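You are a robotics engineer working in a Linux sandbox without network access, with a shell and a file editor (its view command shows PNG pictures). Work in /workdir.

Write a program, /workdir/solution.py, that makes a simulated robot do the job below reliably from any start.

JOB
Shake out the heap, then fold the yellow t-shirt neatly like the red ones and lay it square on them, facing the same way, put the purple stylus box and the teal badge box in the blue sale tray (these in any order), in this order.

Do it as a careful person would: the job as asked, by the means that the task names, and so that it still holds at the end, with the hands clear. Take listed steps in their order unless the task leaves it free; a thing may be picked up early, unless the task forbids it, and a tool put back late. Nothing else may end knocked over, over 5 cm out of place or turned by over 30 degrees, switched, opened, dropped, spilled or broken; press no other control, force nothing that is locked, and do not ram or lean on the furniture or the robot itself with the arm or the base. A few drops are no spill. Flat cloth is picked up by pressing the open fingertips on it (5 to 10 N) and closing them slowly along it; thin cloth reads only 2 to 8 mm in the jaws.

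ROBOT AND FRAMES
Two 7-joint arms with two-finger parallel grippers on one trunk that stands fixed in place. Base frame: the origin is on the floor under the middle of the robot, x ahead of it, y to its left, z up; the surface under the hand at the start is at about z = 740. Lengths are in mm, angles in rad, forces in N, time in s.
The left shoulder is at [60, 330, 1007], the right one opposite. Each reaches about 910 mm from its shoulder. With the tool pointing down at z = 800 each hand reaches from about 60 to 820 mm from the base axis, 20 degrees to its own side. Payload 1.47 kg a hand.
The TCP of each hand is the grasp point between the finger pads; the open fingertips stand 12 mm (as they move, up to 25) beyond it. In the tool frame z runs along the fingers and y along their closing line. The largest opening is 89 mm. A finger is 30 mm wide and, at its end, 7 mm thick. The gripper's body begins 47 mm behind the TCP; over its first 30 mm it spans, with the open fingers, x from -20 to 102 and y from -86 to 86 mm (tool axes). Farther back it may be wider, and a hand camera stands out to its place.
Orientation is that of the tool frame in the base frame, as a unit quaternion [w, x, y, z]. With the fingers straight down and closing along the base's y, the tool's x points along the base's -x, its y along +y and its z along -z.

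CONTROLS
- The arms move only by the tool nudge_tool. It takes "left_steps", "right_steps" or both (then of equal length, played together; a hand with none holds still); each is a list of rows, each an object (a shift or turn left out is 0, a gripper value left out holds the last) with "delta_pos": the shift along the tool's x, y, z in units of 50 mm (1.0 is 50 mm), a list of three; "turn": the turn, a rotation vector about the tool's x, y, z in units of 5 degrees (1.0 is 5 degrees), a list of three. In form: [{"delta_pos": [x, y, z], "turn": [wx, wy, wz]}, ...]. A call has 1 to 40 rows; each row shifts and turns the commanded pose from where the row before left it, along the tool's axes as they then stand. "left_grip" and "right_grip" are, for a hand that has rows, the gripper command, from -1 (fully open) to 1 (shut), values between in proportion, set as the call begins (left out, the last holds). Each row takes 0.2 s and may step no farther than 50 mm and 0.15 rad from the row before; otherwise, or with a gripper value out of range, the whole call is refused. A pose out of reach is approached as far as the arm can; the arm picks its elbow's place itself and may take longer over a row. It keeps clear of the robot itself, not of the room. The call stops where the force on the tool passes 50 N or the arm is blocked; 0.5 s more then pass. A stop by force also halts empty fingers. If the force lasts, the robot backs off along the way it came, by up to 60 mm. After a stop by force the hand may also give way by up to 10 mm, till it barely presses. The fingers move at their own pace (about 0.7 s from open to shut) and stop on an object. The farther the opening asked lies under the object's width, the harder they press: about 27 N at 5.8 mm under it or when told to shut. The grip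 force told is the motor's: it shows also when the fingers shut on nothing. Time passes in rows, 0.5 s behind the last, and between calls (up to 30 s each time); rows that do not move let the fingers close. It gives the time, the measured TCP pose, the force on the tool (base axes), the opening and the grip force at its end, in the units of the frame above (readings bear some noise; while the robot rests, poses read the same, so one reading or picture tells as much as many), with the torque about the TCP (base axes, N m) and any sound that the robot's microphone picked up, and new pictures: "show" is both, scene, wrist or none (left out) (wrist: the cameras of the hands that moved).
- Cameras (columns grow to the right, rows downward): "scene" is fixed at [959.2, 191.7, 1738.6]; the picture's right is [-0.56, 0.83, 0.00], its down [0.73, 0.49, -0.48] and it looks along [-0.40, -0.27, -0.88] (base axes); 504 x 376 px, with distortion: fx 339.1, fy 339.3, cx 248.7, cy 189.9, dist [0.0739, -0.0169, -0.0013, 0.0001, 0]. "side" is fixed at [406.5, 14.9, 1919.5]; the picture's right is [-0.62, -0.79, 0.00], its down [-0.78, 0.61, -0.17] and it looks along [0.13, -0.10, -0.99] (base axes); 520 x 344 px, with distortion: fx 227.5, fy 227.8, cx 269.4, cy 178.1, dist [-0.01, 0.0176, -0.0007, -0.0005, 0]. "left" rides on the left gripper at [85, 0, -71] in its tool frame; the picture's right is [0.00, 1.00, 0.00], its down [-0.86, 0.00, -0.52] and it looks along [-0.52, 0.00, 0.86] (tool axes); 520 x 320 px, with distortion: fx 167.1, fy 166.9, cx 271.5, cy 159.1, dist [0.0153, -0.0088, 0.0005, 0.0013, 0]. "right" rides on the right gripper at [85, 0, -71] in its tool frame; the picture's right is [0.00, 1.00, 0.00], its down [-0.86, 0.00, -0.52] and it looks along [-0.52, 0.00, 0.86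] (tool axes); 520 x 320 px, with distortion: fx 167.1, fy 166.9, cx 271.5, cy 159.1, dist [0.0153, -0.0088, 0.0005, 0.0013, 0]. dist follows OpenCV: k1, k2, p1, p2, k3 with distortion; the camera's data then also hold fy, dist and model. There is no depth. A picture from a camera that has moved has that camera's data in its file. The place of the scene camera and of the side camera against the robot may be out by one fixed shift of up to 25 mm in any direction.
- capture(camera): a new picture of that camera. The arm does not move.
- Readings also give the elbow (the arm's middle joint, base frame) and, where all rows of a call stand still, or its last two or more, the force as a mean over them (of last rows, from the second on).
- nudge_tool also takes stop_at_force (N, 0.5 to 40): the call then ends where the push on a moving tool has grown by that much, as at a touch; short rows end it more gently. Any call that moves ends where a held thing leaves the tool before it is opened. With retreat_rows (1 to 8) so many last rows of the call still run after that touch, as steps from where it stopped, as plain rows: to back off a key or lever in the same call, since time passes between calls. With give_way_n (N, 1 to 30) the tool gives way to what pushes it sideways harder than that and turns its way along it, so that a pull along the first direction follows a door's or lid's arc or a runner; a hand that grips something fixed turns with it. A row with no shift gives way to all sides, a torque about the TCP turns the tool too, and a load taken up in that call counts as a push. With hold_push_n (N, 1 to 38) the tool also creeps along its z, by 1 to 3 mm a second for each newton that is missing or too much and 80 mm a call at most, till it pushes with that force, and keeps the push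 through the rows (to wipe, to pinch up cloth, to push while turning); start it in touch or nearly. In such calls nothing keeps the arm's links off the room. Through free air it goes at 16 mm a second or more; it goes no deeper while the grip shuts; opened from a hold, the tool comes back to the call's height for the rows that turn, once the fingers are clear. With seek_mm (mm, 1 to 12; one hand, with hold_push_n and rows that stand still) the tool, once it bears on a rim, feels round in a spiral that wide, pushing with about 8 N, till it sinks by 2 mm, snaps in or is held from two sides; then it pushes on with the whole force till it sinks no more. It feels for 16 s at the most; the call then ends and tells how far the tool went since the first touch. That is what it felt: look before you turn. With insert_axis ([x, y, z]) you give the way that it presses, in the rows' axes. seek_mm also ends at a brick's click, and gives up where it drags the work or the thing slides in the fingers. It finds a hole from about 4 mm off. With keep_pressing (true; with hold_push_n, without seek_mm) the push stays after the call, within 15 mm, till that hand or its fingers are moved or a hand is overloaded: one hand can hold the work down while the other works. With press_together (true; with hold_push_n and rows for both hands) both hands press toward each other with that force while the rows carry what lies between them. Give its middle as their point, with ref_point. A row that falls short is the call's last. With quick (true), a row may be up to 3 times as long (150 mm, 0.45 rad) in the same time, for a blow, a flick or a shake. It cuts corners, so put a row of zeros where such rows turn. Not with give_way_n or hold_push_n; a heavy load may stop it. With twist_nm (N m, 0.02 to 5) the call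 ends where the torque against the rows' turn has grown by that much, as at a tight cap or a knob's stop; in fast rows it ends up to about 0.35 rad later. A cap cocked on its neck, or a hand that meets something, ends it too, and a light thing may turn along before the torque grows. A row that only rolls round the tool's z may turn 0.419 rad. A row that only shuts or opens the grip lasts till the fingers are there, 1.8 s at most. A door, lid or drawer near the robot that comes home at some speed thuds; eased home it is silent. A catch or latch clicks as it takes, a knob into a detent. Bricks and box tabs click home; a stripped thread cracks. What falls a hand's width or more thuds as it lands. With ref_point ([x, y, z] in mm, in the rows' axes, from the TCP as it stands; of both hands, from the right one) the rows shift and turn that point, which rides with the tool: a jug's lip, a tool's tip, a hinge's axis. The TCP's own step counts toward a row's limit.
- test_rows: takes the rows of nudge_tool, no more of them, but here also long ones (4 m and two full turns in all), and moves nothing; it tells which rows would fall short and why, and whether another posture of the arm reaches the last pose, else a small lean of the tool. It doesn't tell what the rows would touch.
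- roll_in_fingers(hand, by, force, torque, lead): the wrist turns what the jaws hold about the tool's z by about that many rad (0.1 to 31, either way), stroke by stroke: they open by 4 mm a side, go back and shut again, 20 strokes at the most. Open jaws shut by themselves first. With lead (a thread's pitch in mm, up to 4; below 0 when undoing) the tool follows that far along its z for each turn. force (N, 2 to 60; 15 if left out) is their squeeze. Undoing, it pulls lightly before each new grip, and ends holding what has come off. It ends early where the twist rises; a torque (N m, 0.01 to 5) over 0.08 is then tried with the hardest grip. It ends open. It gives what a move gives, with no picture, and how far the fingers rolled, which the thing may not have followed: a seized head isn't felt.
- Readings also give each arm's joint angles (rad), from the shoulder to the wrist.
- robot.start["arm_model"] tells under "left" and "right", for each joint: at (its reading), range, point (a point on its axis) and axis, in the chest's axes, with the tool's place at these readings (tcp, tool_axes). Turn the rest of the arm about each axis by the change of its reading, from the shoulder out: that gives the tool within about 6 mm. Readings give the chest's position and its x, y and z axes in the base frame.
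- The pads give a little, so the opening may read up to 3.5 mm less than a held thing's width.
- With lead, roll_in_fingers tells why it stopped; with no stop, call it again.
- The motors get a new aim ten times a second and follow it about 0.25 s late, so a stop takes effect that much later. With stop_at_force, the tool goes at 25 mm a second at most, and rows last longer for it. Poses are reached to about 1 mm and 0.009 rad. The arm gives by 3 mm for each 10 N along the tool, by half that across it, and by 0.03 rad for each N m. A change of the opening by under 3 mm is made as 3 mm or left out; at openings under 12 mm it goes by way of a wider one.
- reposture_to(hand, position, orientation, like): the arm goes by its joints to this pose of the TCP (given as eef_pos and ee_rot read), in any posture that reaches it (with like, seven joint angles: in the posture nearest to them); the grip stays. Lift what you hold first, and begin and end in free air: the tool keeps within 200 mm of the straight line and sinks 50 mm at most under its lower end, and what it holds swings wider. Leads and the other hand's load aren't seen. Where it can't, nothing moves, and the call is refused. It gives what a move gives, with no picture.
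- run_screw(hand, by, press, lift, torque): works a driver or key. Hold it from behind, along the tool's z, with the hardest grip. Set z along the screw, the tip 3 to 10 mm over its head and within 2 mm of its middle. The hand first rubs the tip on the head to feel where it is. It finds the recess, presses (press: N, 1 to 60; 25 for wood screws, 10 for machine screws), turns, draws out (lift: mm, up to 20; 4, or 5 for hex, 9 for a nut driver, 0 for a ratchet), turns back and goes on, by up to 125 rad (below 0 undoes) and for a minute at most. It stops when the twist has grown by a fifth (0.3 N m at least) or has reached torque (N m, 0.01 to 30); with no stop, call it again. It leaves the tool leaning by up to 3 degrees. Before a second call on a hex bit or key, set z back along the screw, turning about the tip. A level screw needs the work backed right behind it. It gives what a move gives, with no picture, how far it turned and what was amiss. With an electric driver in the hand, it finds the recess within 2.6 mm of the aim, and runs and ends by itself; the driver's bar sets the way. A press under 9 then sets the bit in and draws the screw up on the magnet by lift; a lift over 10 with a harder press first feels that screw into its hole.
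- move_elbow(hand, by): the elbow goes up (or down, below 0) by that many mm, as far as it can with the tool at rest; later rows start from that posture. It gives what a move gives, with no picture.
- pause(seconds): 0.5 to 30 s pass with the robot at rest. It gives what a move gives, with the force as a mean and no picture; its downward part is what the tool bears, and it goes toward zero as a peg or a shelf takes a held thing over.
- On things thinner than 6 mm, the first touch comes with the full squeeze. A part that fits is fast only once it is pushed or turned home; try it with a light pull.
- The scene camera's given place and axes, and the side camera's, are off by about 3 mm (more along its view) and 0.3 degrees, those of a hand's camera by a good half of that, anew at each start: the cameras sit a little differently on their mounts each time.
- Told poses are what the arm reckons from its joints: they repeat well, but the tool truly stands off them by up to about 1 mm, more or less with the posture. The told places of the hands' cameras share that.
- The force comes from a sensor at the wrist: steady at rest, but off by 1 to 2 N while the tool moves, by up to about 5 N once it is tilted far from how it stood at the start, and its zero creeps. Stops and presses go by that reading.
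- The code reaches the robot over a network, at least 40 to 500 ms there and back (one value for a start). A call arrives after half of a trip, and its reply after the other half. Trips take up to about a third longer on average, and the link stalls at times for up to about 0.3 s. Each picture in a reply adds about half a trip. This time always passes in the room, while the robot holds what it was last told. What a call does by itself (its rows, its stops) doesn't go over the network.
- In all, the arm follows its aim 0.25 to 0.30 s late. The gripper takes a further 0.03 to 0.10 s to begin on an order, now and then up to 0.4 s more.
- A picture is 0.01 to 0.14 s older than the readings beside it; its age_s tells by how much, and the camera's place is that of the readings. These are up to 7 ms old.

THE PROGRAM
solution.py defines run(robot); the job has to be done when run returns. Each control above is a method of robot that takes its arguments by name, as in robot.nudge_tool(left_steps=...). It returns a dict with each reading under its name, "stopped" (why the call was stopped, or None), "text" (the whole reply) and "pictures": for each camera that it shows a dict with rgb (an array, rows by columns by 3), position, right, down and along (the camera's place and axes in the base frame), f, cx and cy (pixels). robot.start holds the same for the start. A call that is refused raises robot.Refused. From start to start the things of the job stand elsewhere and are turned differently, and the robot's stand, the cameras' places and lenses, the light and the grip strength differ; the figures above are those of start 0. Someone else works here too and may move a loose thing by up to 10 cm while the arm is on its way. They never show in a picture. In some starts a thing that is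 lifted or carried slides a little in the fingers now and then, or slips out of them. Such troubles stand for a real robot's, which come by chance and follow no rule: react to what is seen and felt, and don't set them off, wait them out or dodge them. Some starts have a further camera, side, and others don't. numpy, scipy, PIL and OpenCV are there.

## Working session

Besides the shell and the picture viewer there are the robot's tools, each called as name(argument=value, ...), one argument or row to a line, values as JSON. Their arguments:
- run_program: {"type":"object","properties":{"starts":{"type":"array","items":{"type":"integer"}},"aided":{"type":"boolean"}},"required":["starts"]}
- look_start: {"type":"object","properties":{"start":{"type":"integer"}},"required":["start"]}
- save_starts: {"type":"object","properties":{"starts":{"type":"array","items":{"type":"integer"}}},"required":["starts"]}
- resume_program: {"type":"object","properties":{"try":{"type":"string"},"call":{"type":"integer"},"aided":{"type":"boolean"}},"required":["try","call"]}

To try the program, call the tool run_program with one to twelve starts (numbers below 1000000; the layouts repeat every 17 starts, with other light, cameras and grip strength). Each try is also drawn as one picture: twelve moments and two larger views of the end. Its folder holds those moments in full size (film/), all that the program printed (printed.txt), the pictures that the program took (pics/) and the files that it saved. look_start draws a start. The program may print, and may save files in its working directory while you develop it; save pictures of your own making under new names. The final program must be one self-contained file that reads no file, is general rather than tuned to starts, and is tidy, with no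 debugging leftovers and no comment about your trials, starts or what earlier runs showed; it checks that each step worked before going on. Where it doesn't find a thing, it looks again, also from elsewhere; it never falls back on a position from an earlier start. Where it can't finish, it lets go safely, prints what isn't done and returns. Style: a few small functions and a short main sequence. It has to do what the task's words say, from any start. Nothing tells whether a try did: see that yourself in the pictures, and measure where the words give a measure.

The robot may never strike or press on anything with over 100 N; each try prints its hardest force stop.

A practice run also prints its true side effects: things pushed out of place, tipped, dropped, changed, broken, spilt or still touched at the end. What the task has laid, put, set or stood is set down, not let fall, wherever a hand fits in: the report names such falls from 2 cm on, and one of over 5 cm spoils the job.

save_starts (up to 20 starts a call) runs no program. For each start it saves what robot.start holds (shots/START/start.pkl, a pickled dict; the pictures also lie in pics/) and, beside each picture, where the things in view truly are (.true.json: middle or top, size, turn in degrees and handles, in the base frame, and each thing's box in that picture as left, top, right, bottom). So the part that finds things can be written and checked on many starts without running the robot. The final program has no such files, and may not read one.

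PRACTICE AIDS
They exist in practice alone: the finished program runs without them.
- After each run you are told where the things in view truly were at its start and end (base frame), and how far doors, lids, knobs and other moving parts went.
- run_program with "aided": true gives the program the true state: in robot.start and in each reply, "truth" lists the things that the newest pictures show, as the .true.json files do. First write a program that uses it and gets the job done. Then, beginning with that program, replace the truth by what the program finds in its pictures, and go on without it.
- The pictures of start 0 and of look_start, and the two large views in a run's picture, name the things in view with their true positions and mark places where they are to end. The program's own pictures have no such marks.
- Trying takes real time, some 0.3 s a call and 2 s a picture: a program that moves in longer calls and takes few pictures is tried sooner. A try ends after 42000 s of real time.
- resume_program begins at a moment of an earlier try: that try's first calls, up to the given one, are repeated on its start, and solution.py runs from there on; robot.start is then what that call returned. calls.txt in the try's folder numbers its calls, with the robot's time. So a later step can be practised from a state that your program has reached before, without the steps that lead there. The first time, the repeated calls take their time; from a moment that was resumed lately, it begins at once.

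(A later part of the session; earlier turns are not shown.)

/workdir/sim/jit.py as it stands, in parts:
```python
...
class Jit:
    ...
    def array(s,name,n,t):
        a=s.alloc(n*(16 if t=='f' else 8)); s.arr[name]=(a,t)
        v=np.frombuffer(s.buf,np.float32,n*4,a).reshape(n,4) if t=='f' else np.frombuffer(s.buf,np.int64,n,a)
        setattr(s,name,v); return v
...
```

View /workdir/view/a.png

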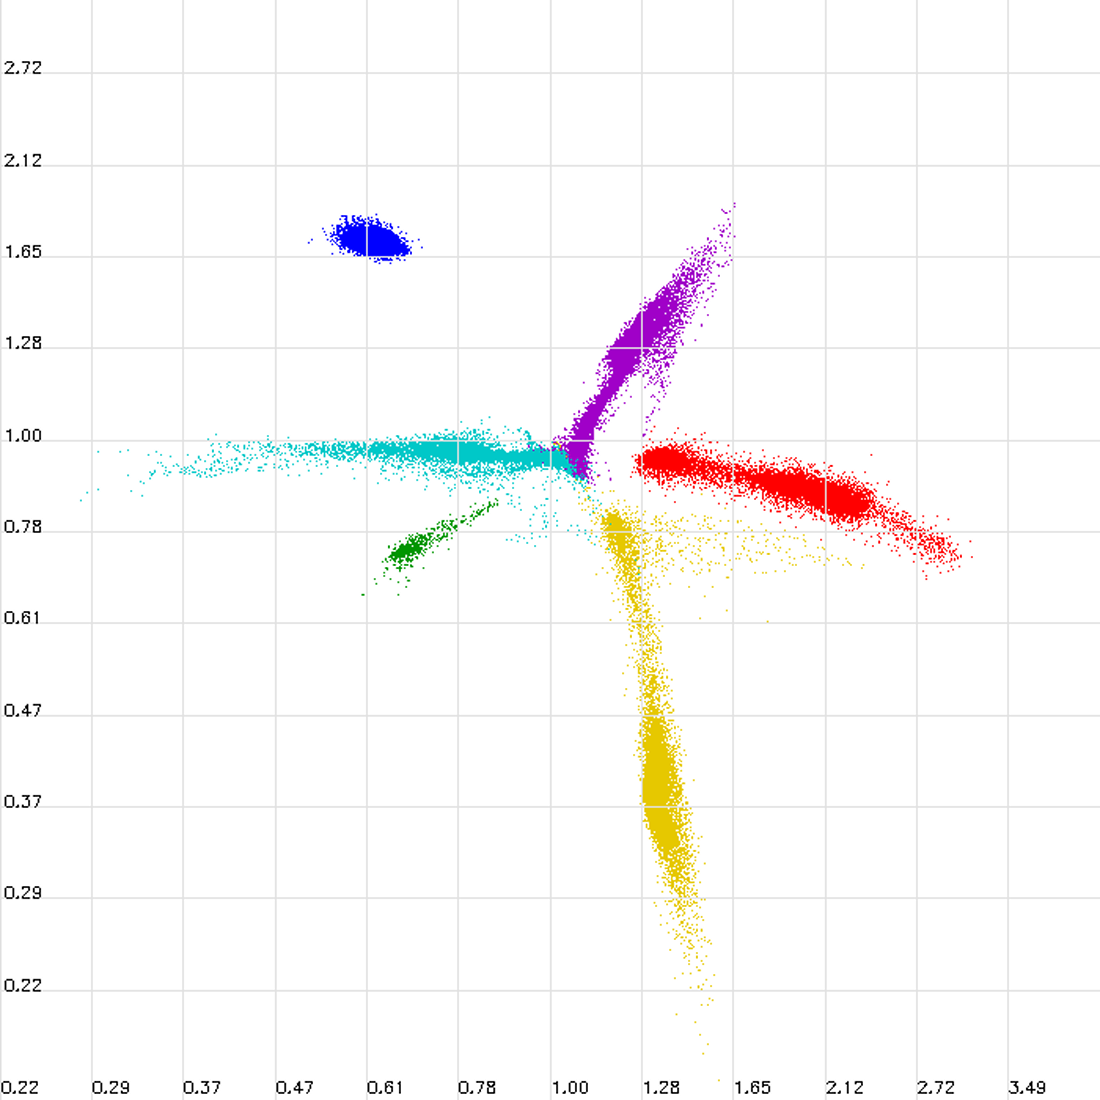

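```bash
cd /workdir; python3 dev/mv.py runs/017_start42 runs/017_start35 runs/017_start34 | cut -c1-190
```

```text
== runs/017_start42
7 23:27  [756 -395] area 29 views 3 ink 0 | [675,-373] [753,-372] [748,-495] [709,-311] n[832,-466] 0.17
     >> trail
13 23:43  [546 -29] area 54 ink 0 | [540,45] [511,-240] [612,-211] [492,145] n[576,-20] 0.32
     >> spread ([516,-241] [498,215])
20 23:58  [496 12] area 107 ink 2054 | [531,-4] [344,-249] [686,-114] [405,170] n[595,155] 0.62
     >> spread ([684,-113] [350,-253])
27 00:25  [517 -15] area 146 ink 0 | [610,-189] [354,-210] [356,165] [750,-10] n[568,176] 0.82
     >> spread ([772,-23] [340,169])
34 00:41  [514 -13] area 123 ink 0 | [676,-201] [686,138] [328,229] [358,-252] n[449,-6] 0.72
     fit [692 -20] 178.6 score 0.48 flat - print - hem 340 cuffs [242 368] [251 322]
     >> lay_from_hem {left:[683,127,740,-92,0] right:[671,-176,740,88,0]}
39 00:50  [537 36] area 133 ink 2084 | [747,-167] [741,169] [405,238] [417,-211] n[276,-4] 0.93
     fit [744 5] 180.2 score 0.45 flat - print Y hem 332 cuffs [231 343] [111 236]
     >> turn_hem {left:[736,149,741,91,-6] right:[742,-134,744,91,16]} 0
44 00:59  [512 -28] area 43 ink 0 | [347,17] [663,30] [728,-211] [290,-127] n[515,-201] 0.52
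     fit [508 36] -89.6 score 0.25 flat - print - hem 332 cuffs [141 118] [153 118]
     >> lay_from_hem {left:[363,22,740,1,0] right:[658,27,740,1,2]}
49 01:07  [549 24] area 149 ink 0 | [763,162] [754,-154] [370,-199] [424,196] n[295,7] 0.92
     fit [766 3] 178.6 score 0.56 flat - print - hem 328 cuffs [214 353] [162 244]
     >> lay_from_hem {left:[761,138,744,-80,20] right:[753,-136,744,85,20]}
54 01:16  [545 15] area 137 ink 0 | [739,163] [745,-161] [349,-193] [393,192] n[276,-25] 0.94
     fit [746 -7] 181.1 score 0.51 flat - print - hem 332 cuffs [229 350] [170 229]
     >> lay_from_hem {left:[731,143,740,-88,2] right:[741,-142,744,92,16]}
59 01:22  [541 11] area 148 ink 0 | [755,156] [749,-175] [349,-184] [403,184] n[283,-11] 0.94
     fit [753 -15] 177.8 score 0.52 flat - print - hem 334 cuffs [215 350] [169 239]
     >> spread ([346,179] [322,-53])
66 01:32  [545 -37] area 133 ink 0 | [749,124] [749,-212] [503,-161] [406,105] n[307,-101] 0.75
     fit [766 -44] 185.4 score 0.41 flat - print - hem 330 cuffs [202 292] [108 368]
     >> lay_from_hem {left:[744,94,745,-88,24] right:[744,-189,741,90,6]}
71 01:39  [535 26] area 138 ink 0 | [733,172] [740,-170] [423,-213] [395,206] n[271,-7] 0.93
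     fit [740 1] 180.5 score 0.50 flat - print - hem 338 cuffs [223 320] [149 227]
     >> lay_from_hem {left:[728,150,740,-89,0] right:[736,-147,741,91,6]}
76 01:46  [535 30] area 144 ink 0 | [747,174] [741,-171] [383,-245] [412,202] n[278,13] 0.94
     fit [744 -0] 177.3 score 0.51 flat - print - hem 338 cuffs [214 290] [146 247]
     >> lay_from_hem {left:[740,144,743,-90,12] right:[738,-145,742,90,8]}
81 01:53  [546 47] area 124 ink 0 | [752,174] [738,-167] [395,-236] [404,190] n[278,13] 0.94
     fit [744 2] 177.9 score 0.43 flat - print - hem 336 cuffs [216 295] [97 227]
     >> spread ([346,189] [388,-25])
     !! shake_out Trouble('the shirt could not be spread out flat')
== runs/017_start35
7 23:27  [754 -400] area 29 views 3 ink 0 | [671,-405] [744,-377] [780,-494] [682,-334] n[850,-439] 0.17
     >> trail
13 23:45  [549 69] area 48 ink 113 | [534,39] [464,4] [559,-118] [486,202] n[615,33] 0.28
     >> spread ([557,-122] [489,260])
20 00:04  [458 73] area 99 ink 1575 | [544,208] [618,-27] [343,-191] [382,238] n[494,38] 0.56
     >> spread ([623,-42] [339,-190])
27 00:32  [485 45] area 126 ink 1045 | [616,223] [361,214] [339,-151] [718,-51] n[472,-82] 0.71
     fit [502 234] 266.9 score 0.24 flat - print Y hem 307 cuffs [182 354] [233 262]
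     >> lay_from_hem {left:[361,232,740,-4,0] right:[637,218,746,204,-26]}
32 00:41  [528 44] area 129 ink 1906 | [729,-80] [705,169] [349,120] [422,-76] n[369,65] 0.72
     fit [724 48] 180.8 score 0.36 flat - print Y hem 326 cuffs [158 324] [163 244]
     >> turn_hem {left:[707,192,740,-88,0] right:[716,-93,741,-88,-4]} 180
37 00:50  [521 99] area 87 ink 0 | [638,-13] [390,-35] [448,131] [628,218] n[477,223] 0.49
     fit [511 -34] 89.4 score 0.31 flat - print - hem 322 cuffs [169 241] [161 220]
     >> lay_from_hem {left:[652,-28,740,-2,0] right:[368,-15,740,-2,0]}
42 01:04  [533 33] area 143 ink 0 | [745,153] [741,-97] [448,-71] [345,133] n[298,8] 0.79
     fit [741 29] 178.7 score 0.48 flat - print - hem 338 cuffs [171 239] [171 243]
     >> lay_from_hem {left:[736,179,740,-91,0] right:[727,-119,741,89,4]}
47 01:13  [524 23] area 141 ink 0 | [731,155] [736,-94] [446,-82] [334,111] n[291,-16] 0.78
     fit [730 29] 181.3 score 0.48 flat - print - hem 340 cuffs [170 238] [170 240]
     >> lay_from_hem {left:[721,183,740,-89,0] right:[726,-116,741,91,6]}
52 01:20  [526 19] area 142 ink 0 | [733,150] [739,-99] [444,-81] [334,109] n[290,-18] 0.79
     fit [733 26] 181.4 score 0.47 flat - print - hem 342 cuffs [170 250] [172 239]
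     >> spread ([325,168] [343,-130])
59 01:30  [525 17] area 134 ink 0 | [734,139] [714,-136] [415,-79] [335,136] n[355,-10] 0.74
     fit [722 5] 176.8 score 0.44 flat - print - hem 335 cuffs [167 241] [172 248]
     >> lay_from_hem {left:[723,155,740,-94,0] right:[702,-141,740,86,0]}
64 01:37  [520 33] area 146 ink 0 | [736,170] [736,-110] [420,-113] [337,143] n[288,8] 0.82
     fit [735 35] 180.0 score 0.50 flat - print - hem 336 cuffs [171 246] [183 350]
     >> lay_from_hem {left:[721,185,740,-89,0] right:[724,-110,741,91,6]}
69 01:44  [518 29] area 147 ink 0 | [738,162] [733,-115] [422,-111] [338,139] n[283,7] 0.81
     fit [734 29] 179.7 score 0.52 flat - print - hem 338 cuffs [171 239] [179 359]
     >> lay_from_hem {left:[725,177,740,-90,0] right:[723,-122,740,90,2]}
74 01:52  [521 28] area 147 ink 0 | [736,165] [738,-110] [422,-109] [340,134] n[285,1] 0.81
     fit [737 31] 180.7 score 0.53 flat - print - hem 342 cuffs [172 254] [177 344]
     >> spread ([329,192] [355,-138])
81 02:02  [523 21] area 142 ink 0 | [740,159] [711,-145] [408,-120] [339,151] n[336,11] 0.78
     fit [729 11] 176.8 score 0.46 flat - print - hem 337 cuffs [173 355] [188 302]
     >> lay_from_hem {left:[731,161,740,-94,0] right:[708,-137,740,86,0]}
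     !! shake_out Trouble('the shirt could not be spread out flat')
== runs/017_start34
7 23:26  [702 -529] area 25 views 3 ink 0 | [631,-521] [707,-505] [724,-627] [653,-453] n[802,-584] 0.17
     >> trail
      11 23:48 carry<trail r26 t=34.8 R[624,-459,1361] F[0,0,0] w0.0 STOP stopped in row 13 (right hand): the held thing left the tool; the commanded pose is now the measured one
     !! trail Trouble('an arm was held up: stopped in row 13 (right hand): the held thing left the tool; the commanded pose is now the measured one')
16 23:49  [607 -424] area 40 views 3 ink 0 | [497,-375] [454,-425] [512,-355] [655,-479] n[631,-316] 0.24
     >> trail
22 00:14  [589 -104] area 48 ink 0 | [544,102] [488,48] [558,-200] [613,-159] n[604,-274] 0.28
     >> spread ([621,-339] [505,115])
29 00:39  [438 -139] area 86 ink 0 | [382,94] [389,79] [635,-180] [516,-279] n[398,-337] 0.48
     >> spread ([635,-169] [347,-367])
36 00:55  [503 -149] area 109 ink 917 | [660,-275] [681,-1] [374,43] [353,-193] n[352,-238] 0.61
     fit [688 -134] 176.2 score 0.26 flat - print - hem 302 cuffs [163 337] [186 338]
     >> lay_from_hem {left:[670,-18,741,-89,4] right:[675,-280,740,91,0]}
41 01:05  [526 -45] area 137 ink 1868 | [726,-170] [743,108] [404,153] [447,-165] n[309,-96] 0.75
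     fit [742 -36] 179.6 score 0.31 flat - print Y hem 306 cuffs [184 336] [173 331]
     >> spread ([339,113] [347,-189])
48 01:18  [529 -141] area 142 ink 1898 | [738,-273] [744,8] [401,50] [472,-324] n[315,-171] 0.79
     fit [744 -151] 179.7 score 0.33 flat - print Y hem 314 cuffs [203 340] [191 262]
     >> turn_hem {left:[739,-14,746,104,-26] right:[735,-282,740,90,0]} 0
53 01:25  [522 -112] area 75 ink 0 | [386,-20] [657,-7] [735,-144] [317,-164] n[529,-198] 0.43
     fit [529 -0] 269.6 score 0.26 flat - print - hem 326 cuffs [187 220] [151 188]
     >> lay_from_hem {left:[380,-9,740,0,0] right:[668,-11,740,0,0]}
58 01:34  [530 -59] area 147 ink 0 | [719,108] [731,-174] [461,-211] [365,123] n[314,-103] 0.81
     fit [742 -44] 183.8 score 0.40 flat - print - hem 337 cuffs [205 356] [206 256]
     >> lay_from_hem {left:[721,115,740,-86,2] right:[740,-180,741,94,4]}
63 01:42  [533 -55] area 153 ink 0 | [741,106] [754,-179] [440,-199] [371,115] n[304,-90] 0.84
     fit [755 -42] 183.5 score 0.53 flat - print - hem 332 cuffs [199 371] [198 281]
     >> lay_from_hem {left:[736,102,743,-88,14] right:[744,-179,742,92,10]}
68 01:50  [529 -47] area 153 ink 0 | [742,107] [756,-186] [424,-189] [380,130] n[300,-67] 0.84
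     fit [751 -42] 181.4 score 0.53 flat - print - hem 330 cuffs [200 373] [198 283]
     >> spread ([341,141] [359,-225])
75 02:00  [523 -134] area 161 ink 0 | [747,36] [733,-289] [392,-271] [374,48] n[294,-146] 0.89
     fit [751 -133] 181.0 score 0.64 flat Y print - hem 326 cuffs [212 315] [199 286]
     >> lay_from_hem {left:[743,6,745,-75,24] right:[743,-274,740,90,0]}
80 02:09  [510 -34] area 165 ink 0 | [739,132] [735,-194] [394,-186] [373,149] n[284,-42] 0.9
     fit [741 -34] 180.7 score 0.65 flat Y print - hem 328 cuffs [221 317] [210 276]
     fit [743 -58] 177.9 score 0.40 flat - print - hem 254 cuffs [222 310] [96 311]
     squared folding its sides block [520 -32] -0.3 458x210 out 14
     squared folding it in half block [383 -36] 0.0 228x214 out 8
     squared laying it on the pile block [411 -535] -1.9 226x217 out 11
111 02:38  [472 -573] area 18 views 3 ink 0 | [525,-481] [511,-600] [419,-602] [436,-503] n[523,-547] 0.29
     >> trail
      113 02:39 pinch<trail r6 t=398.6 R[475,-574,816] F[-1,0,4] w29.6 ELBOW [85.0, -540.0, 1215.9]
      114 02:43 pinch<trail r2 t=405.7 R[474,-574,828] F[0,0,0] w3.1 ELBOW [81.1, -537.0, 1219.9]
     !! trail Trouble('an arm was held up: it fell short')
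      122 02:48 photograph<lane_pictures r8 t=429.6 R[472,-167,1149] F[0,0,0] w88.8 ELBOW [242.9, -497.1, 1173.0]
      123 02:48 photograph<lane_pictures r6 t=432.0 L[470,92,1149] F[-1,0,1] w88.8 R[472,-167,1149] F[0,0,0] w88.8 ELBOW [242.1, -497.0, 1172.9]
123 02:48  [518 -94] area 53 ink 0 | [581,-279] [466,-316] [616,-78] [536,-136] n[558,81] 0.31
     >> spread ([566,117] [474,-319])
      124 02:48 pinch<spread r7 t=435.2 L[559,106,767] F[0,0,2] w39.7 R[472,-304,767] F[-1,0,4] w39.7 ELBOW [172.0, -605.1, 1028.2]
      125 02:50 pinch<spread r2 t=438.1 L[558,106,778] F[0,0,0] w4.4 R[472,-304,777] F[0,1,0] w4.8 ELBOW [169.9, -605.0, 1033.8]
      128 02:56 carry<spread r21 t=450.8 L[346,108,775] F[1,0,0] w4.4 R[349,-354,774] F[0,0,0] w4.4 ELBOW [21.0, -624.0, 1028.1]
      129 02:57 release<spread r5 t=453.5 L[346,108,865] F[0,0,0] w44.3 R[349,-355,863] F[0,0,0] w43.7 ELBOW [25.0, -622.1, 1050.0]
      130 02:57 photograph<lane_pictures r6 t=456.5 L[469,93,1150] F[0,0,0] w88.8 R[471,-167,1148] F[0,0,0] w88.8 ELBOW [211.0, -499.0, 1199.8]
130 02:57  [455 -105] area 124 ink 0 | [614,-307] [341,-360] [507,-21] [616,83] n[342,103] 0.7
     fit [456 119] 253.3 score 0.28 flat - print - hem 307 cuffs [67 245] [268 366]
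     >> lay_from_hem {left:[338,115,740,-8,0] right:[605,78,740,-8,0]}
135 03:08  [525 -37] area 138 ink 0 | [359,-233] [271,63] [555,-25] [742,-194] n[734,86] 0.77
     fit [311 -80] 20.6 score 0.49 flat - print - hem 319 cuffs [263 357] [109 260]
     >> spread ([756,-117] [726,125])
142 03:17  [514 -107] area 115 ink 528 | [673,-283] [674,19] [443,-90] [398,-254] n[370,-51] 0.64
     >> spread ([700,-9] [320,-237])
      147 03:28 carry<spread r21 t=527.0 L[348,117,775] F[0,-1,0] w2.7 R[347,-365,775] F[1,1,4] w6.3 ELBOW [23.0, -540.1, 1213.9]
      148 03:29 release<spread r5 t=529.8 L[348,116,866] F[0,0,0] w43.7 R[347,-364,864] F[0,0,0] w44.3 ELBOW [-27.9, -542.9, 1194.9]
149 03:30  [434 -132] area 90 ink 0 | [548,-65] [400,91] [612,-100] [402,-316] n[435,-305] 0.5
     >> spread ([608,-97] [338,111])
156 03:42  [457 -184] area 86 ink 1697 | [306,-215] [319,-10] [365,-282] [630,-222] n[564,-311] 0.49
     fit [309 -127] -6.0 score 0.26 flat - print Y hem 319 cuffs [176 235] [77 168]
     >> turn_hem {left:[334,28,740,82,0] right:[295,-251,740,82,0]} 0
161 03:47  [498 -119] area 79 ink 0 | [412,2] [611,9] [581,-275] [398,-104] n[488,-151] 0.44
     fit [510 6] 270.3 score 0.27 flat - print - hem 310 cuffs [163 242] [111 243]
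     >> lay_from_hem {left:[371,-3,740,-1,0] right:[647,-8,740,-1,0]}
166 03:55  [544 -38] area 131 ink 0 | [741,78] [743,-141] [369,-100] [419,56] n[306,-30] 0.72
     fit [741 -30] 181.9 score 0.40 flat - print - hem 336 cuffs [156 252] [167 240]
     >> lay_from_hem {left:[727,113,741,-87,6] right:[741,-179,741,93,6]}
171 04:02  [544 -34] area 135 ink 0 | [743,75] [750,-142] [382,-52] [403,64] n[302,-15] 0.74
     fit [744 -33] 179.9 score 0.41 flat - print - hem 336 cuffs [160 246] [164 248]
     >> lay_from_hem {left:[725,116,741,-89,4] right:[736,-186,740,91,0]}
176 04:10  [551 -30] area 133 ink 0 | [737,74] [750,-147] [348,-142] [425,70] n[313,-5] 0.73
     fit [748 -33] 178.5 score 0.37 flat - print - hem 338 cuffs [154 250] [162 254]
     >> spread ([386,119] [358,-153])
183 04:21  [522 -127] area 141 ink 0 | [726,33] [727,-291] [327,-296] [386,-3] n[359,-134] 0.78
     fit [321 -112] -3.7 score 0.38 flat - print - hem 335 cuffs [171 251] [179 391]
     >> turn_hem {left:[341,32,740,86,0] right:[320,-264,740,86,0]} 0
188 04:28  [505 -101] area 83 ink 0 | [681,-163] [391,-244] [327,-19] [642,-60] n[489,-1] 0.47
     >> spread ([686,-177] [320,-23])
195 04:48  [454 -171] area 90 ink 0 | [502,-342] [644,-149] [335,92] [511,-315] n[470,-58] 0.51
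     >> spread ([646,-141] [342,-339])
     !! shake_out Trouble('the shirt could not be spread out flat')
     !! pick_box Trouble('the teal badge box is not in the hand')
```

```bash
cd /workdir; python3 dev/mv.py runs/017_start3[78] runs/017_start4[136789] runs/017_start50 | cut -c1-170
```

```text
== runs/017_start37
8 23:26  [664 -539] area 26 views 3 ink 0 | [593,-546] [665,-517] [704,-634] [603,-475] n[773,-577] 0.17
     >> trail
14 23:53  [513 -119] area 52 ink 0 | [482,-99] [538,-260] [539,-322] [454,56] n[567,-123] 0.31
     >> spread ([547,-325] [453,109])
21 00:21  [425 -76] area 109 ink 1283 | [552,122] [589,-210] [304,-354] [334,103] n[435,-113] 0.6
     fit [578 -45] 187.4 score 0.38 flat - print Y hem 337 cuffs [198 266] [274 311]
     >> lay_from_hem {left:[545,101,740,-83,0] right:[583,-195,740,97,0]}
26 00:34  [462 -25] area 168 ink 0 | [689,152] [695,-195] [331,-200] [342,210] n[231,-37] 0.94
     fit [692 -23] 181.1 score 0.64 flat Y print - hem 340 cuffs [248 340] [215 301]
     fit [700 -44] 177.9 score 0.39 flat - print - hem 258 cuffs [244 349] [97 370]
     squared folding its sides block [472 -24] 0.0 466x210 out 10
     squared folding it in half block [334 -19] 3.6 230x214 out 9
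     squared laying it on the pile block [355 -539] -4.8 233x223 out 9
== runs/017_start38
      1 23:26 unwind r0 t=3.8 L[450,330,1050] F[0,0,0] w89.0 R[392,-247,1055] F[0,0,0] w89.0 ELBOW [51.1, -498.0, 1253.0]
8 23:27  [676 -563] area 29 views 3 ink 0 | [595,-566] [667,-537] [706,-654] [605,-495] n[775,-597] 0.17
     >> trail
14 23:50  [490 -66] area 47 ink 0 | [497,-71] [410,-155] [535,-245] [429,71] n[531,-77] 0.29
     >> spread ([542,-254] [432,132])
21 00:08  [407 -65] area 108 ink 817 | [537,141] [574,-190] [279,-331] [321,101] n[423,-93] 0.61
     fit [560 -29] 187.3 score 0.40 flat - print Y hem 336 cuffs [195 262] [270 315]
     >> lay_from_hem {left:[532,118,740,-83,0] right:[567,-178,740,97,0]}
26 00:25  [444 -20] area 170 ink 0 | [676,158] [671,-181] [318,-188] [297,225] n[207,-32] 0.93
     fit [676 -18] 181.1 score 0.64 flat Y print - hem 342 cuffs [253 367] [216 310]
     fit [679 -35] 180.5 score 0.44 flat - print - hem 270 cuffs [260 361] [91 278]
     squared folding its sides block [447 -19] 1.3 463x210 out 17
     squared folding it in half block [308 -23] -1.0 238x210 out 13
     squared laying it on the pile block [349 -510] 0.7 239x214 out 9
     !! pick_box Trouble('the teal badge box is no longer where it was')
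     !! pick_box Trouble('the teal badge box is no longer where it was')
     !! pick_box Trouble('the teal badge box is no longer where it was')
     !! pick_box Trouble('the teal badge box is no longer where it was')
     !! pick_box Trouble('the teal badge box is no longer where it was')
== runs/017_start41
7 23:27  [780 -363] area 29 views 3 ink 0 | [697,-354] [773,-338] [790,-460] [719,-286] n[868,-417] 0.17
     >> trail
13 23:44  [573 44] area 50 ink 551 | [563,49] [571,-70] [600,-157] [528,204] n[651,32] 0.3
     >> spread ([608,-154] [514,254])
20 00:24  [488 69] area 108 ink 888 | [608,254] [673,-16] [358,-212] [388,214] n[481,9] 0.61
     fit [646 135] 194.3 score 0.35 flat - print Y hem 307 cuffs [183 254] [267 350]
     >> lay_from_hem {left:[605,248,740,-76,0] right:[670,-13,740,104,0]}
25 00:38  [514 -4] area 161 ink 0 | [745,142] [744,-149] [437,-180] [404,175] n[288,-19] 0.89
     fit [744 -5] 180.3 score 0.58 flat - print - hem 318 cuffs [214 290] [208 291]
     >> spread ([336,166] [340,-182])
32 00:51  [543 24] area 164 ink 0 | [769,199] [771,-147] [448,-156] [418,218] n[311,10] 0.9
     fit [771 25] 180.9 score 0.65 flat Y print - hem 344 cuffs [211 369] [200 290]
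     fit [773 10] 178.7 score 0.42 flat - print - hem 268 cuffs [216 345] [99 300]
     squared folding its sides block [548 31] 0.7 461x212 out 10
     squared folding it in half block [411 36] 4.5 222x217 out 32
50 01:18  [406 35] area 50 ink 0 | [276,85] [287,-24] [445,-4] [421,88] n[318,11] 0.29
     >> spread ([504,150] [272,-60])
57 01:31  [507 90] area 105 ink 926 | [429,22] [383,-166] [699,7] [456,177] n[628,214] 0.59
     >> spread ([702,2] [368,198])
64 01:43  [462 77] area 79 ink 1808 | [549,166] [639,48] [366,-174] [521,223] n[541,40] 0.45
     >> spread ([640,44] [360,-176])
71 01:56  [526 29] area 138 ink 700 | [649,231] [377,215] [365,-165] [751,-56] n[511,-174] 0.77
     fit [518 235] 272.7 score 0.30 flat - print Y hem 324 cuffs [207 368] [233 291]
     >> lay_from_hem {left:[659,216,740,0,0] right:[373,216,740,0,0]}
77 02:03  [552 -11] area 146 ink 0 | [762,123] [770,-154] [424,-202] [364,126] n[308,-49] 0.81
     fit [770 -12] 179.1 score 0.53 flat - print - hem 336 cuffs [176 390] [198 345]
     >> lay_from_hem {left:[762,127,745,-81,22] right:[759,-155,745,83,22]}
82 02:10  [535 -5] area 145 ink 0 | [750,134] [736,-144] [442,-189] [355,124] n[297,-45] 0.8
     fit [755 1] 180.3 score 0.45 flat - print - hem 334 cuffs [172 398] [187 308]
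     >> lay_from_hem {left:[741,140,743,-88,12] right:[750,-141,745,90,24]}
87 02:15  [545 2] area 146 ink 0 | [766,131] [756,-140] [450,-180] [368,136] n[302,-30] 0.81
     fit [765 -3] 177.8 score 0.47 flat - print - hem 330 cuffs [172 398] [187 310]
     >> spread ([370,182] [354,-154])
94 02:22  [540 13] area 155 ink 0 | [755,188] [753,-145] [459,-160] [361,163] n[309,-13] 0.86
     fit [764 26] 183.3 score 0.59 flat - print - hem 320 cuffs [198 401] [201 286]
     >> lay_from_hem {left:[749,165,744,-88,16] right:[761,-101,745,78,22]}
99 02:29  [525 -12] area 161 ink 0 | [758,155] [757,-169] [431,-186] [358,159] n[295,-20] 0.89
     fit [754 -10] 180.2 score 0.64 flat Y print - hem 334 cuffs [212 391] [211 280]
     fit [755 -25] 178.3 score 0.39 flat - print - hem 264 cuffs [212 391] [105 340]
     squared folding its sides block [525 -5] -0.7 468x208 out 22
     squared folding it in half block [384 -2] 2.9 237x214 out 24
      122 02:58 photograph<look_down r7 t=429.6 R[404,-396,1092] F[0,0,0] w88.8 ELBOW [-60.0, -491.1, 1227.2]
     squared laying it on the pile block [463 -398] 3.0 224x226 out 12
== runs/017_start43
7 23:27  [701 -351] area 21 views 3 ink 0 | [643,-371] [709,-330] [768,-438] [640,-300] n[826,-369] 0.18
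     >> trail
13 23:42  [573 56] area 54 ink 263 | [558,46] [561,-108] [682,-16] [487,205] n[638,60] 0.32
     >> spread ([607,-130] [507,246])
20 00:00  [469 33] area 100 ink 1735 | [504,41] [329,-153] [649,-101] [364,203] n[573,168] 0.56
     >> spread ([645,-108] [335,-188])
27 00:29  [501 15] area 131 ink 0 | [578,-98] [333,-132] [359,188] [753,-15] n[560,181] 0.72
     fit [317 30] -5.6 score 0.28 flat - print - hem 317 cuffs [194 266] [171 286]
     >> turn_hem {left:[331,167,740,-94,0] right:[312,-111,740,-94,0]} 180
32 00:39  [511 78] area 76 ink 0 | [635,152] [667,-11] [344,-1] [518,127] n[339,136] 0.44
     fit [517 -27] 88.4 score 0.20 flat - print - hem 336 cuffs [185 186] [207 173]
     >> lay_from_hem {left:[667,-18,740,0,2] right:[368,-14,740,0,0]}
37 00:50  [573 8] area 140 ink 0 | [482,108] [742,156] [724,-179] [314,17] n[512,-175] 0.78
     fit [620 197] 260.1 score 0.27 flat - print - hem 315 cuffs [276 231] [193 333]
     >> spread ([457,-166] [743,-178])
44 01:04  [565 32] area 146 hidden 3 ink 0 | [819,146] [736,-160] [344,-111] [532,132] n[333,108] 0.82
     fit [781 -13] 165.3 score 0.49 flat - print - hem 321 cuffs [163 244] [216 386]
     >> lay_from_hem {left:[820,130,746,-165,-26] right:[739,-143,741,75,6]}
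49 01:12  [506 -8] area 163 ink 0 | [734,154] [736,-153] [353,-234] [396,162] n[274,-13] 0.9
     fit [736 2] 181.7 score 0.61 flat - print - hem 318 cuffs [196 298] [234 377]
     >> spread ([315,168] [337,-196])
56 01:19  [523 19] area 163 ink 0 | [754,190] [742,-142] [402,-215] [406,174] n[291,24] 0.91
     fit [751 17] 178.9 score 0.64 flat - print - hem 336 cuffs [198 310] [231 348]
     >> lay_from_hem {left:[748,160,746,-92,26] right:[738,-124,743,88,12]}
61 01:26  [515 -4] area 165 ink 0 | [736,180] [736,-154] [398,-177] [394,179] n[280,-18] 0.92
     fit [743 3] 182.3 score 0.61 flat Y print - hem 338 cuffs [211 344] [207 345]
     fit [747 -18] 179.7 score 0.37 flat - print - hem 260 cuffs [209 321] [89 327]
     squared folding its sides block [517 4] 3.0 463x211 out 7
     squared folding it in half block [377 -6] 1.5 235x214 out 31
79 01:44  [373 -5] area 52 ink 0 | [248,43] [248,-52] [389,-37] [391,58] n[284,-28] 0.3
     >> spread ([497,-102] [223,88])
86 01:58  [476 -61] area 90 ink 2068 | [379,155] [471,-24] [478,-142] [674,-21] n[540,-203] 0.52
     >> spread ([675,-16] [339,-152])
93 02:09  [443 -34] area 72 ink 1924 | [613,-40] [547,-159] [503,-130] [345,214] n[526,-3] 0.42
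     >> spread ([613,-34] [337,212])
100 02:15  [509 7] area 140 ink 1771 | [362,-178] [561,-243] [753,79] [356,204] n[521,205] 0.78
     >> spread ([765,78] [325,-180])
107 02:24  [480 20] area 106 ink 0 | [362,-211] [539,-59] [345,268] [681,-107] n[569,155] 0.6
     >> spread ([677,-114] [341,278])
114 02:30  [506 22] area 126 ink 0 | [694,-147] [655,196] [327,264] [359,-239] n[452,30] 0.72
     fit [687 31] 182.7 score 0.46 flat - print - hem 336 cuffs [256 350] [253 343]
     >> lay_from_hem {left:[659,173,740,-85,0] right:[687,-123,740,95,0]}
119 02:38  [516 23] area 166 ink 2217 | [745,-161] [739,176] [406,213] [391,-160] n[283,32] 0.92
     fit [745 19] 179.0 score 0.60 flat Y print Y hem 328 cuffs [219 367] [211 369]
     >> turn_hem {left:[735,153,741,-90,4] right:[741,-127,744,-90,-16]} 180
124 02:43  [511 101] area 86 ink 0 | [678,-19] [365,-21] [316,127] [671,210] n[502,198] 0.48
     fit [507 -22] 90.0 score 0.32 flat - print - hem 330 cuffs [196 218] [172 207]
     >> lay_from_hem {left:[656,-19,740,-2,0] right:[362,-6,740,-2,0]}
129 02:51  [543 -8] area 163 ink 0 | [741,187] [765,-128] [441,-229] [361,157] n[308,-36] 0.91
     >> spread ([431,-230] [753,182])
136 03:00  [501 -7] area 101 ink 458 | [343,273] [588,39] [357,-241] [678,135] n[593,-140] 0.58
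     >> spread ([675,140] [339,-242])
143 03:11  [501 8] area 122 ink 345 | [684,174] [651,-168] [349,-230] [360,276] n[467,13] 0.69
     fit [676 -4] 177.5 score 0.48 flat - print - hem 337 cuffs [270 337] [249 316]
     >> lay_from_hem {left:[676,150,740,-94,0] right:[654,-148,740,86,0]}
148 03:16  [516 -1] area 167 ink 0 | [744,181] [743,-163] [405,-171] [391,155] n[283,-3] 0.93
     fit [745 2] 180.7 score 0.62 flat Y print - hem 336 cuffs [210 306] [216 311]
     fit [748 -17] 178.3 score 0.36 flat - print - hem 264 cuffs [208 300] [94 305]
     squared folding its sides block [518 6] 0.9 468x201 out 10
     squared folding it in half block [377 4] -1.4 230x210 out 12
     squared laying it on the pile block [403 -388] 2.8 230x211 out 5
== runs/017_start46
7 23:27  [726 -386] area 27 views 3 ink 0 | [657,-352] [734,-366] [705,-485] [703,-297] n[793,-473] 0.17
     >> trail
13 23:40  [549 3] area 51 ink 0 | [535,-6] [616,-119] [556,-195] [487,160] n[610,-31] 0.3
     >> spread ([555,-200] [505,224])
20 23:59  [473 23] area 104 ink 1325 | [604,207] [628,-123] [350,-246] [389,197] n[497,-9] 0.59
     fit [622 51] 185.7 score 0.38 flat - print Y hem 328 cuffs [195 271] [268 297]
     >> lay_from_hem {left:[597,192,740,-84,0] right:[627,-96,740,96,0]}
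25 00:18  [519 -0] area 160 ink 0 | [740,180] [730,-156] [417,-179] [406,194] n[301,-16] 0.9
     fit [745 3] 180.6 score 0.61 flat - print - hem 336 cuffs [208 356] [226 310]
     >> lay_from_hem {left:[729,157,740,-89,0] right:[735,-137,742,91,8]}
30 00:35  [512 -11] area 163 ink 0 | [732,164] [731,-169] [388,-175] [399,171] n[283,-24] 0.91
     fit [740 -7] 180.9 score 0.66 flat Y print - hem 334 cuffs [209 358] [213 281]
     fit [745 -20] 179.7 score 0.37 flat - print - hem 247 cuffs [210 360] [92 368]
     squared folding its sides block [520 2] 1.0 456x204 out 10
     squared folding it in half block [386 0] 1.7 222x205 out 14
     squared laying it on the pile block [410 -409] 5.5 224x224 out 11
== runs/017_start47
7 23:25  [787 -327] area 30 views 3 ink 25 | [711,-291] [788,-306] [758,-425] [758,-237] n[846,-414] 0.17
     >> trail
13 23:48  [555 101] area 48 ink 0 | [473,123] [606,-14] [626,-72] [496,254] n[558,110] 0.28
     >> spread ([599,-98] [505,322])
20 00:25  [428 76] area 76 ink 646 | [582,156] [450,-152] [378,-121] [402,274] n[513,90] 0.43
     >> spread ([581,160] [347,-128])
27 00:44  [478 78] area 88 ink 226 | [369,271] [438,-42] [347,-83] [679,152] n[506,-56] 0.5
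     >> spread ([689,166] [369,272])
34 00:57  [516 90] area 147 ink 0 | [263,257] [557,225] [791,73] [349,-88] n[576,-98] 0.81
     >> spread ([795,88] [341,-92])
41 01:08  [502 63] area 130 ink 0 | [685,-124] [688,220] [365,326] [317,-167] n[438,50] 0.72
     fit [687 57] 178.4 score 0.47 flat - print - hem 340 cuffs [267 340] [235 366]
     >> lay_from_hem {left:[682,201,740,-91,0] right:[677,-101,740,89,0]}
46 01:16  [509 80] area 176 ink 2069 | [751,-98] [746,238] [369,333] [421,-153] n[279,66] 0.95
     fit [742 81] 181.3 score 0.60 flat Y print Y hem 338 cuffs [265 358] [240 329]
     >> turn_hem {left:[745,225,740,-90,0] right:[743,-67,745,-95,-24]} 180
51 01:21  [519 99] area 86 ink 0 | [675,-16] [357,-28] [320,99] [653,196] n[495,197] 0.48
     fit [511 -26] 88.7 score 0.30 flat - print - hem 326 cuffs [195 234] [183 202]
     >> lay_from_hem {left:[663,-20,740,0,2] right:[374,-22,740,0,0]}
56 01:33  [529 69] area 161 ink 0 | [759,220] [745,-86] [396,-178] [419,276] n[297,84] 0.88
     fit [758 66] 177.0 score 0.61 flat - print - hem 319 cuffs [204 342] [260 342]
     >> spread ([383,250] [341,-80])
63 01:44  [538 87] area 162 ink 0 | [756,260] [770,-81] [431,-94] [426,283] n[304,75] 0.9
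     fit [766 91] 181.4 score 0.62 flat - print - hem 342 cuffs [216 338] [198 288]
     >> lay_from_hem {left:[753,239,742,-88,10] right:[767,-52,746,71,26]}
68 01:51  [510 67] area 165 ink 0 | [743,235] [735,-105] [412,-129] [432,249] n[284,73] 0.9
     fit [742 62] 178.5 score 0.60 flat Y print - hem 342 cuffs [223 315] [214 294]
     fit [743 39] 174.5 score 0.34 flat - print - hem 268 cuffs [223 321] [105 370]
     squared folding its sides block [516 72] -3.0 471x217 out 17
     squared folding it in half block [385 78] 2.4 227x226 out 30
     squared laying it on the pile block [454 -325] 3.8 223x229 out 12
== runs/017_start48
7 23:25  [778 -324] area 29 views 3 ink 139 | [700,-293] [778,-302] [756,-423] [743,-235] n[844,-405] 0.17
     >> trail
13 23:47  [552 100] area 50 ink 0 | [515,86] [519,-91] [578,-86] [492,235] n[610,131] 0.29
     >> spread ([586,-87] [500,319])
20 00:24  [416 99] area 57 ink 0 | [533,113] [357,-132] [358,-130] [378,260] n[504,82] 0.33
     >> spread ([532,131] [352,-133])
27 00:43  [395 128] area 42 ink 0 | [361,230] [376,-66] [362,-70] [547,250] n[368,189] 0.25
     >> spread ([552,243] [322,233])
34 00:57  [497 30] area 55 ink 0 | [345,14] [653,56] [664,-1] [344,191] n[384,6] 0.32
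     >> spread ([666,55] [348,197])
41 01:11  [473 79] area 111 ink 2078 | [528,20] [363,-160] [670,-56] [345,344] n[569,215] 0.63
     >> spread ([670,-55] [342,-169])
48 01:23  [527 72] area 156 ink 0 | [594,-197] [335,-112] [358,260] [765,103] n[573,281] 0.87
     fit [448 -150] 73.0 score 0.46 flat - print - hem 293 cuffs [258 339] [228 341]
     >> lay_from_hem {left:[597,-186,743,-19,14] right:[346,-98,740,-19,0]}
53 01:31  [511 64] area 160 ink 0 | [748,203] [752,-79] [363,-136] [400,248] n[281,48] 0.89
     fit [749 53] 179.4 score 0.45 flat - print - hem 302 cuffs [226 318] [221 361]
     >> spread ([342,247] [338,-105])
60 01:42  [536 78] area 160 ink 0 | [760,248] [773,-82] [440,-127] [391,284] n[304,56] 0.89
     fit [765 86] 182.9 score 0.61 flat - print - hem 326 cuffs [227 352] [189 334]
     >> lay_from_hem {left:[753,226,742,-88,10] right:[770,-49,745,66,24]}
65 01:49  [508 66] area 168 ink 0 | [744,230] [745,-108] [412,-121] [395,290] n[277,60] 0.93
     fit [741 64] 180.2 score 0.60 flat Y print - hem 336 cuffs [239 343] [211 284]
     fit [741 37] 175.5 score 0.34 flat - print - hem 250 cuffs [235 343] [98 368]
     squared folding its sides block [516 71] -0.7 468x208 out 14
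     squared folding it in half block [392 75] -2.7 211x217 out 16
     squared laying it on the pile block [441 -325] 0.7 218x218 out 8
== runs/017_start49
7 23:26  [729 -344] area 21 views 3 ink 0 | [675,-373] [738,-326] [805,-429] [667,-302] n[857,-357] 0.18
     >> trail
13 23:49  [573 107] area 51 ink 0 | [550,79] [572,-22] [606,-94] [517,275] n[639,105] 0.3
     >> spread ([612,-95] [508,317])
20 00:17  [457 123] area 97 ink 1027 | [559,302] [587,14] [329,-140] [375,278] n[473,81] 0.55
     >> spread ([620,43] [324,-141])
27 00:40  [504 96] area 135 ink 1442 | [560,349] [384,252] [353,-109] [747,72] n[530,-113] 0.75
     >> spread ([750,83] [348,289])
34 00:57  [461 87] area 105 ink 0 | [526,178] [339,301] [643,220] [352,-165] n[559,-43] 0.59
     >> spread ([646,227] [356,-159])
41 01:10  [485 64] area 126 ink 0 | [646,-118] [677,212] [355,329] [316,-183] n[429,62] 0.71
     fit [668 49] 175.0 score 0.48 flat - print - hem 340 cuffs [259 340] [262 353]
     >> lay_from_hem {left:[668,199,740,-95,0] right:[640,-102,740,85,0]}
46 01:17  [518 65] area 163 ink 2153 | [748,-100] [741,234] [414,270] [370,-117] n[290,66] 0.9
     fit [747 67] 180.1 score 0.68 flat Y print Y hem 342 cuffs [212 353] [218 365]
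     >> turn_hem {left:[732,220,740,-89,0] right:[740,-76,746,-90,-26]} 180
51 01:23  [526 98] area 80 ink 0 | [681,-11] [355,-9] [305,90] [668,205] n[506,203] 0.45
     fit [520 -16] 89.6 score 0.28 flat - print - hem 338 cuffs [188 218] [177 180]
     >> lay_from_hem {left:[666,-13,740,-1,2] right:[365,-5,740,-1,0]}
56 01:31  [527 63] area 157 ink 0 | [733,239] [731,-94] [406,-186] [364,240] n[303,55] 0.87
     fit [756 73] 180.5 score 0.52 flat Y print - hem 340 cuffs [206 383] [257 340]
     fit [766 57] 178.0 score 0.33 flat - print - hem 249 cuffs [205 383] [82 275]
     squared folding its sides block [538 93] -2.6 454x211 out 14
     squared folding it in half block [408 85] -13.2 215x223 out 20
     squared laying it on the pile block [419 -331] -5.4 226x225 out 11
== runs/017_start50
7 23:25  [750 -332] area 29 views 3 ink 0 | [672,-350] [740,-311] [794,-422] [672,-278] n[854,-356] 0.18
     >> trail
13 23:49  [559 92] area 49 ink 0 | [529,56] [558,12] [616,-107] [488,239] n[620,82] 0.29
     >> spread ([621,-107] [493,303])
20 00:16  [468 105] area 107 ink 1325 | [601,303] [631,-37] [356,-163] [389,283] n[478,63] 0.6
     fit [620 129] 185.1 score 0.39 flat - print Y hem 339 cuffs [197 272] [272 288]
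     >> lay_from_hem {left:[595,284,740,-85,0] right:[622,-17,740,95,0]}
25 00:32  [511 56] area 168 ink 0 | [745,238] [744,-113] [372,-121] [387,284] n[278,42] 0.94
     fit [742 58] 181.5 score 0.64 flat Y print - hem 344 cuffs [244 352] [211 382]
     fit [745 37] 179.5 score 0.43 flat - print - hem 260 cuffs [250 342] [89 335]
     squared folding its sides block [519 58] 0.5 461x206 out 12
     squared folding it in half block [371 58] 3.0 237x209 out 17
     squared laying it on the pile block [389 -337] 12.1 232x217 out 12
```

```bash
cd /workdir; cat > dev/fin.py <<'E'
import sys,re,numpy as np
for d in sys.argv[1:]:
    L=open(d+'/log.txt').read().split('\n'); pile=half=None
    for i,l in enumerate(L):
        f=lambda l:[float(x) for x in re.findall(r'-?\d+\.?\d*',l[l.index('block'):])]
        if l.startswith('<< find_pile'): pile=f(l)
        if l.startswith('squared folding it in half'): half=f(l)
        if l.startswith('squared laying'):
            b=f(l); a=np.radians(pile[2]); R=np.array([[np.cos(a),np.sin(a)],[-np.sin(a),np.cos(a)]]); o=R@(np.array(b[:2])-pile[:2])
            s=f"{d[5:]} pile {pile[2]:.0f} {pile[3]:.0f}x{pile[4]:.0f} half {half[3]:.0f}x{half[4]:.0f} on {b[3]:.0f}x{b[4]:.0f} off {o.round()} ang {b[2]-pile[2]:.1f} ends {o[0]-b[3]/2:.0f} {o[0]+b[3]/2:.0f} out {b[5]:.0f}"
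            T=[eval(q) for q in L[:i] if q.startswith('      {')]
            if T:
                t=T[-1]; loc=lambda p:(R@(np.array(p[:2])-pile[:2])).round().astype(int).tolist()
                s+=f" | c {[loc(c) for c in t['corners']]} hem {[loc(c) for c in t['own_corners'][:2]]} neck {loc(t['neck'])} z{t['neck'][2]-781:.0f} top {t['top_z']-781:.0f}".replace(', ',',')
            print(s)
E
python3 dev/fin.py runs/016* runs/017*
```

```text
016_start17 pile -2 218x194 half 231x210 on 233x221 off [-1. -9.] ang -2.7 ends -117 116 out 7 | c [[-105,102],[-107,-104],[106,-115],[109,90]] hem [[117,71],[100,-81]] neck [120,-20] z-1 top 39
016_start22 pile -2 218x194 half 223x208 on 237x213 off [ 1. -1.] ang -2.0 ends -117 120 out 7 | c [[-103,101],[-115,-97],[97,-106],[116,96]] hem [[103,68],[92,-78]] neck [121,-16] z-3 top 41
016_start23 pile 1 218x194 half 227x208 on 236x226 off [-6.  0.] ang -0.4 ends -124 112 out 10 | c [[107,96],[-109,106],[-116,-98],[97,-96]] hem [[100,76],[94,-71]] neck [110,7] z2 top 40
016_start33 pile 8 216x193 half 218x228 on 227x228 off [ 5. -3.] ang 0.3 ends -109 118 out 11 | c [[121,101],[-102,106],[-103,-112],[120,-93]] hem [[76,117],[97,-106]] neck [124,1] z-11 top 40
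017_start34 pile -2 219x197 half 228x214 on 226x217 off [ 1. -9.] ang -0.2 ends -112 114 out 11 | c [[-106,101],[-115,-106],[98,-115],[106,94]] hem [[114,48],[103,-71]] neck [114,-18] z2 top 33
017_start37 pile -4 218x194 half 230x214 on 233x223 off [-5. -2.] ang -0.8 ends -121 112 out 9 | c [[-112,99],[-111,-105],[98,-115],[103,99]] hem [[103,99],[78,-42]] neck [113,-34] z2 top 43
017_start38 pile 2 220x197 half 238x210 on 239x214 off [ 3. -2.] ang -1.4 ends -117 122 out 9 | c [[104,92],[-107,107],[-110,-101],[115,-87]] hem [[106,57],[87,-71]] neck [122,-6] z-6 top 38
017_start41 pile 5 219x197 half 237x214 on 224x226 off [-2. -2.] ang -1.8 ends -114 110 out 12 | c [[100,112],[-105,110],[-112,-104],[91,-118]] hem [[104,82],[100,-106]] neck [111,-19] z2 top 37
017_start43 pile 3 218x195 half 230x210 on 230x211 off [-7.  0.] ang -0.2 ends -122 108 out 5 | c [[95,98],[-122,96],[-125,-106],[90,-109]] hem [[100,89],[96,-63]] neck [106,-18] z2 top 34
017_start46 pile 4 219x195 half 222x205 on 224x224 off [0. 0.] ang 2.0 ends -112 112 out 11 | c [[91,116],[-108,101],[-105,-105],[118,-99]] hem [[89,99],[102,-65]] neck [116,-27] z2 top 34
017_start47 pile 4 220x196 half 227x226 on 223x229 off [-2. -6.] ang -0.4 ends -114 109 out 12 | c [[109,100],[-109,102],[-116,-111],[98,-139]] hem [[102,83],[102,-78]] neck [112,-31] z2 top 39
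017_start48 pile 3 216x195 half 211x217 on 218x218 off [-13.  -2.] ang -2.2 ends -122 96 out 8 | c [[91,101],[-112,105],[-123,-106],[94,-110]] hem [[97,82],[99,-81]] neck [95,-27] z5 top 42
017_start49 pile -4 218x195 half 215x223 on 226x225 off [ 4. -1.] ang -1.9 ends -109 117 out 11 | c [[-105,104],[-107,-101],[133,-72],[98,105]] hem [[98,51],[97,-79]] neck [120,-19] z-3 top 39
017_start50 pile 9 217x195 half 237x209 on 232x217 off [-15.  -2.] ang 3.3 ends -131 101 out 12 | c [[92,100],[-126,99],[-130,-103],[89,-108]] hem [[103,80],[87,-48]] neck [93,-14] z5 top 40
```

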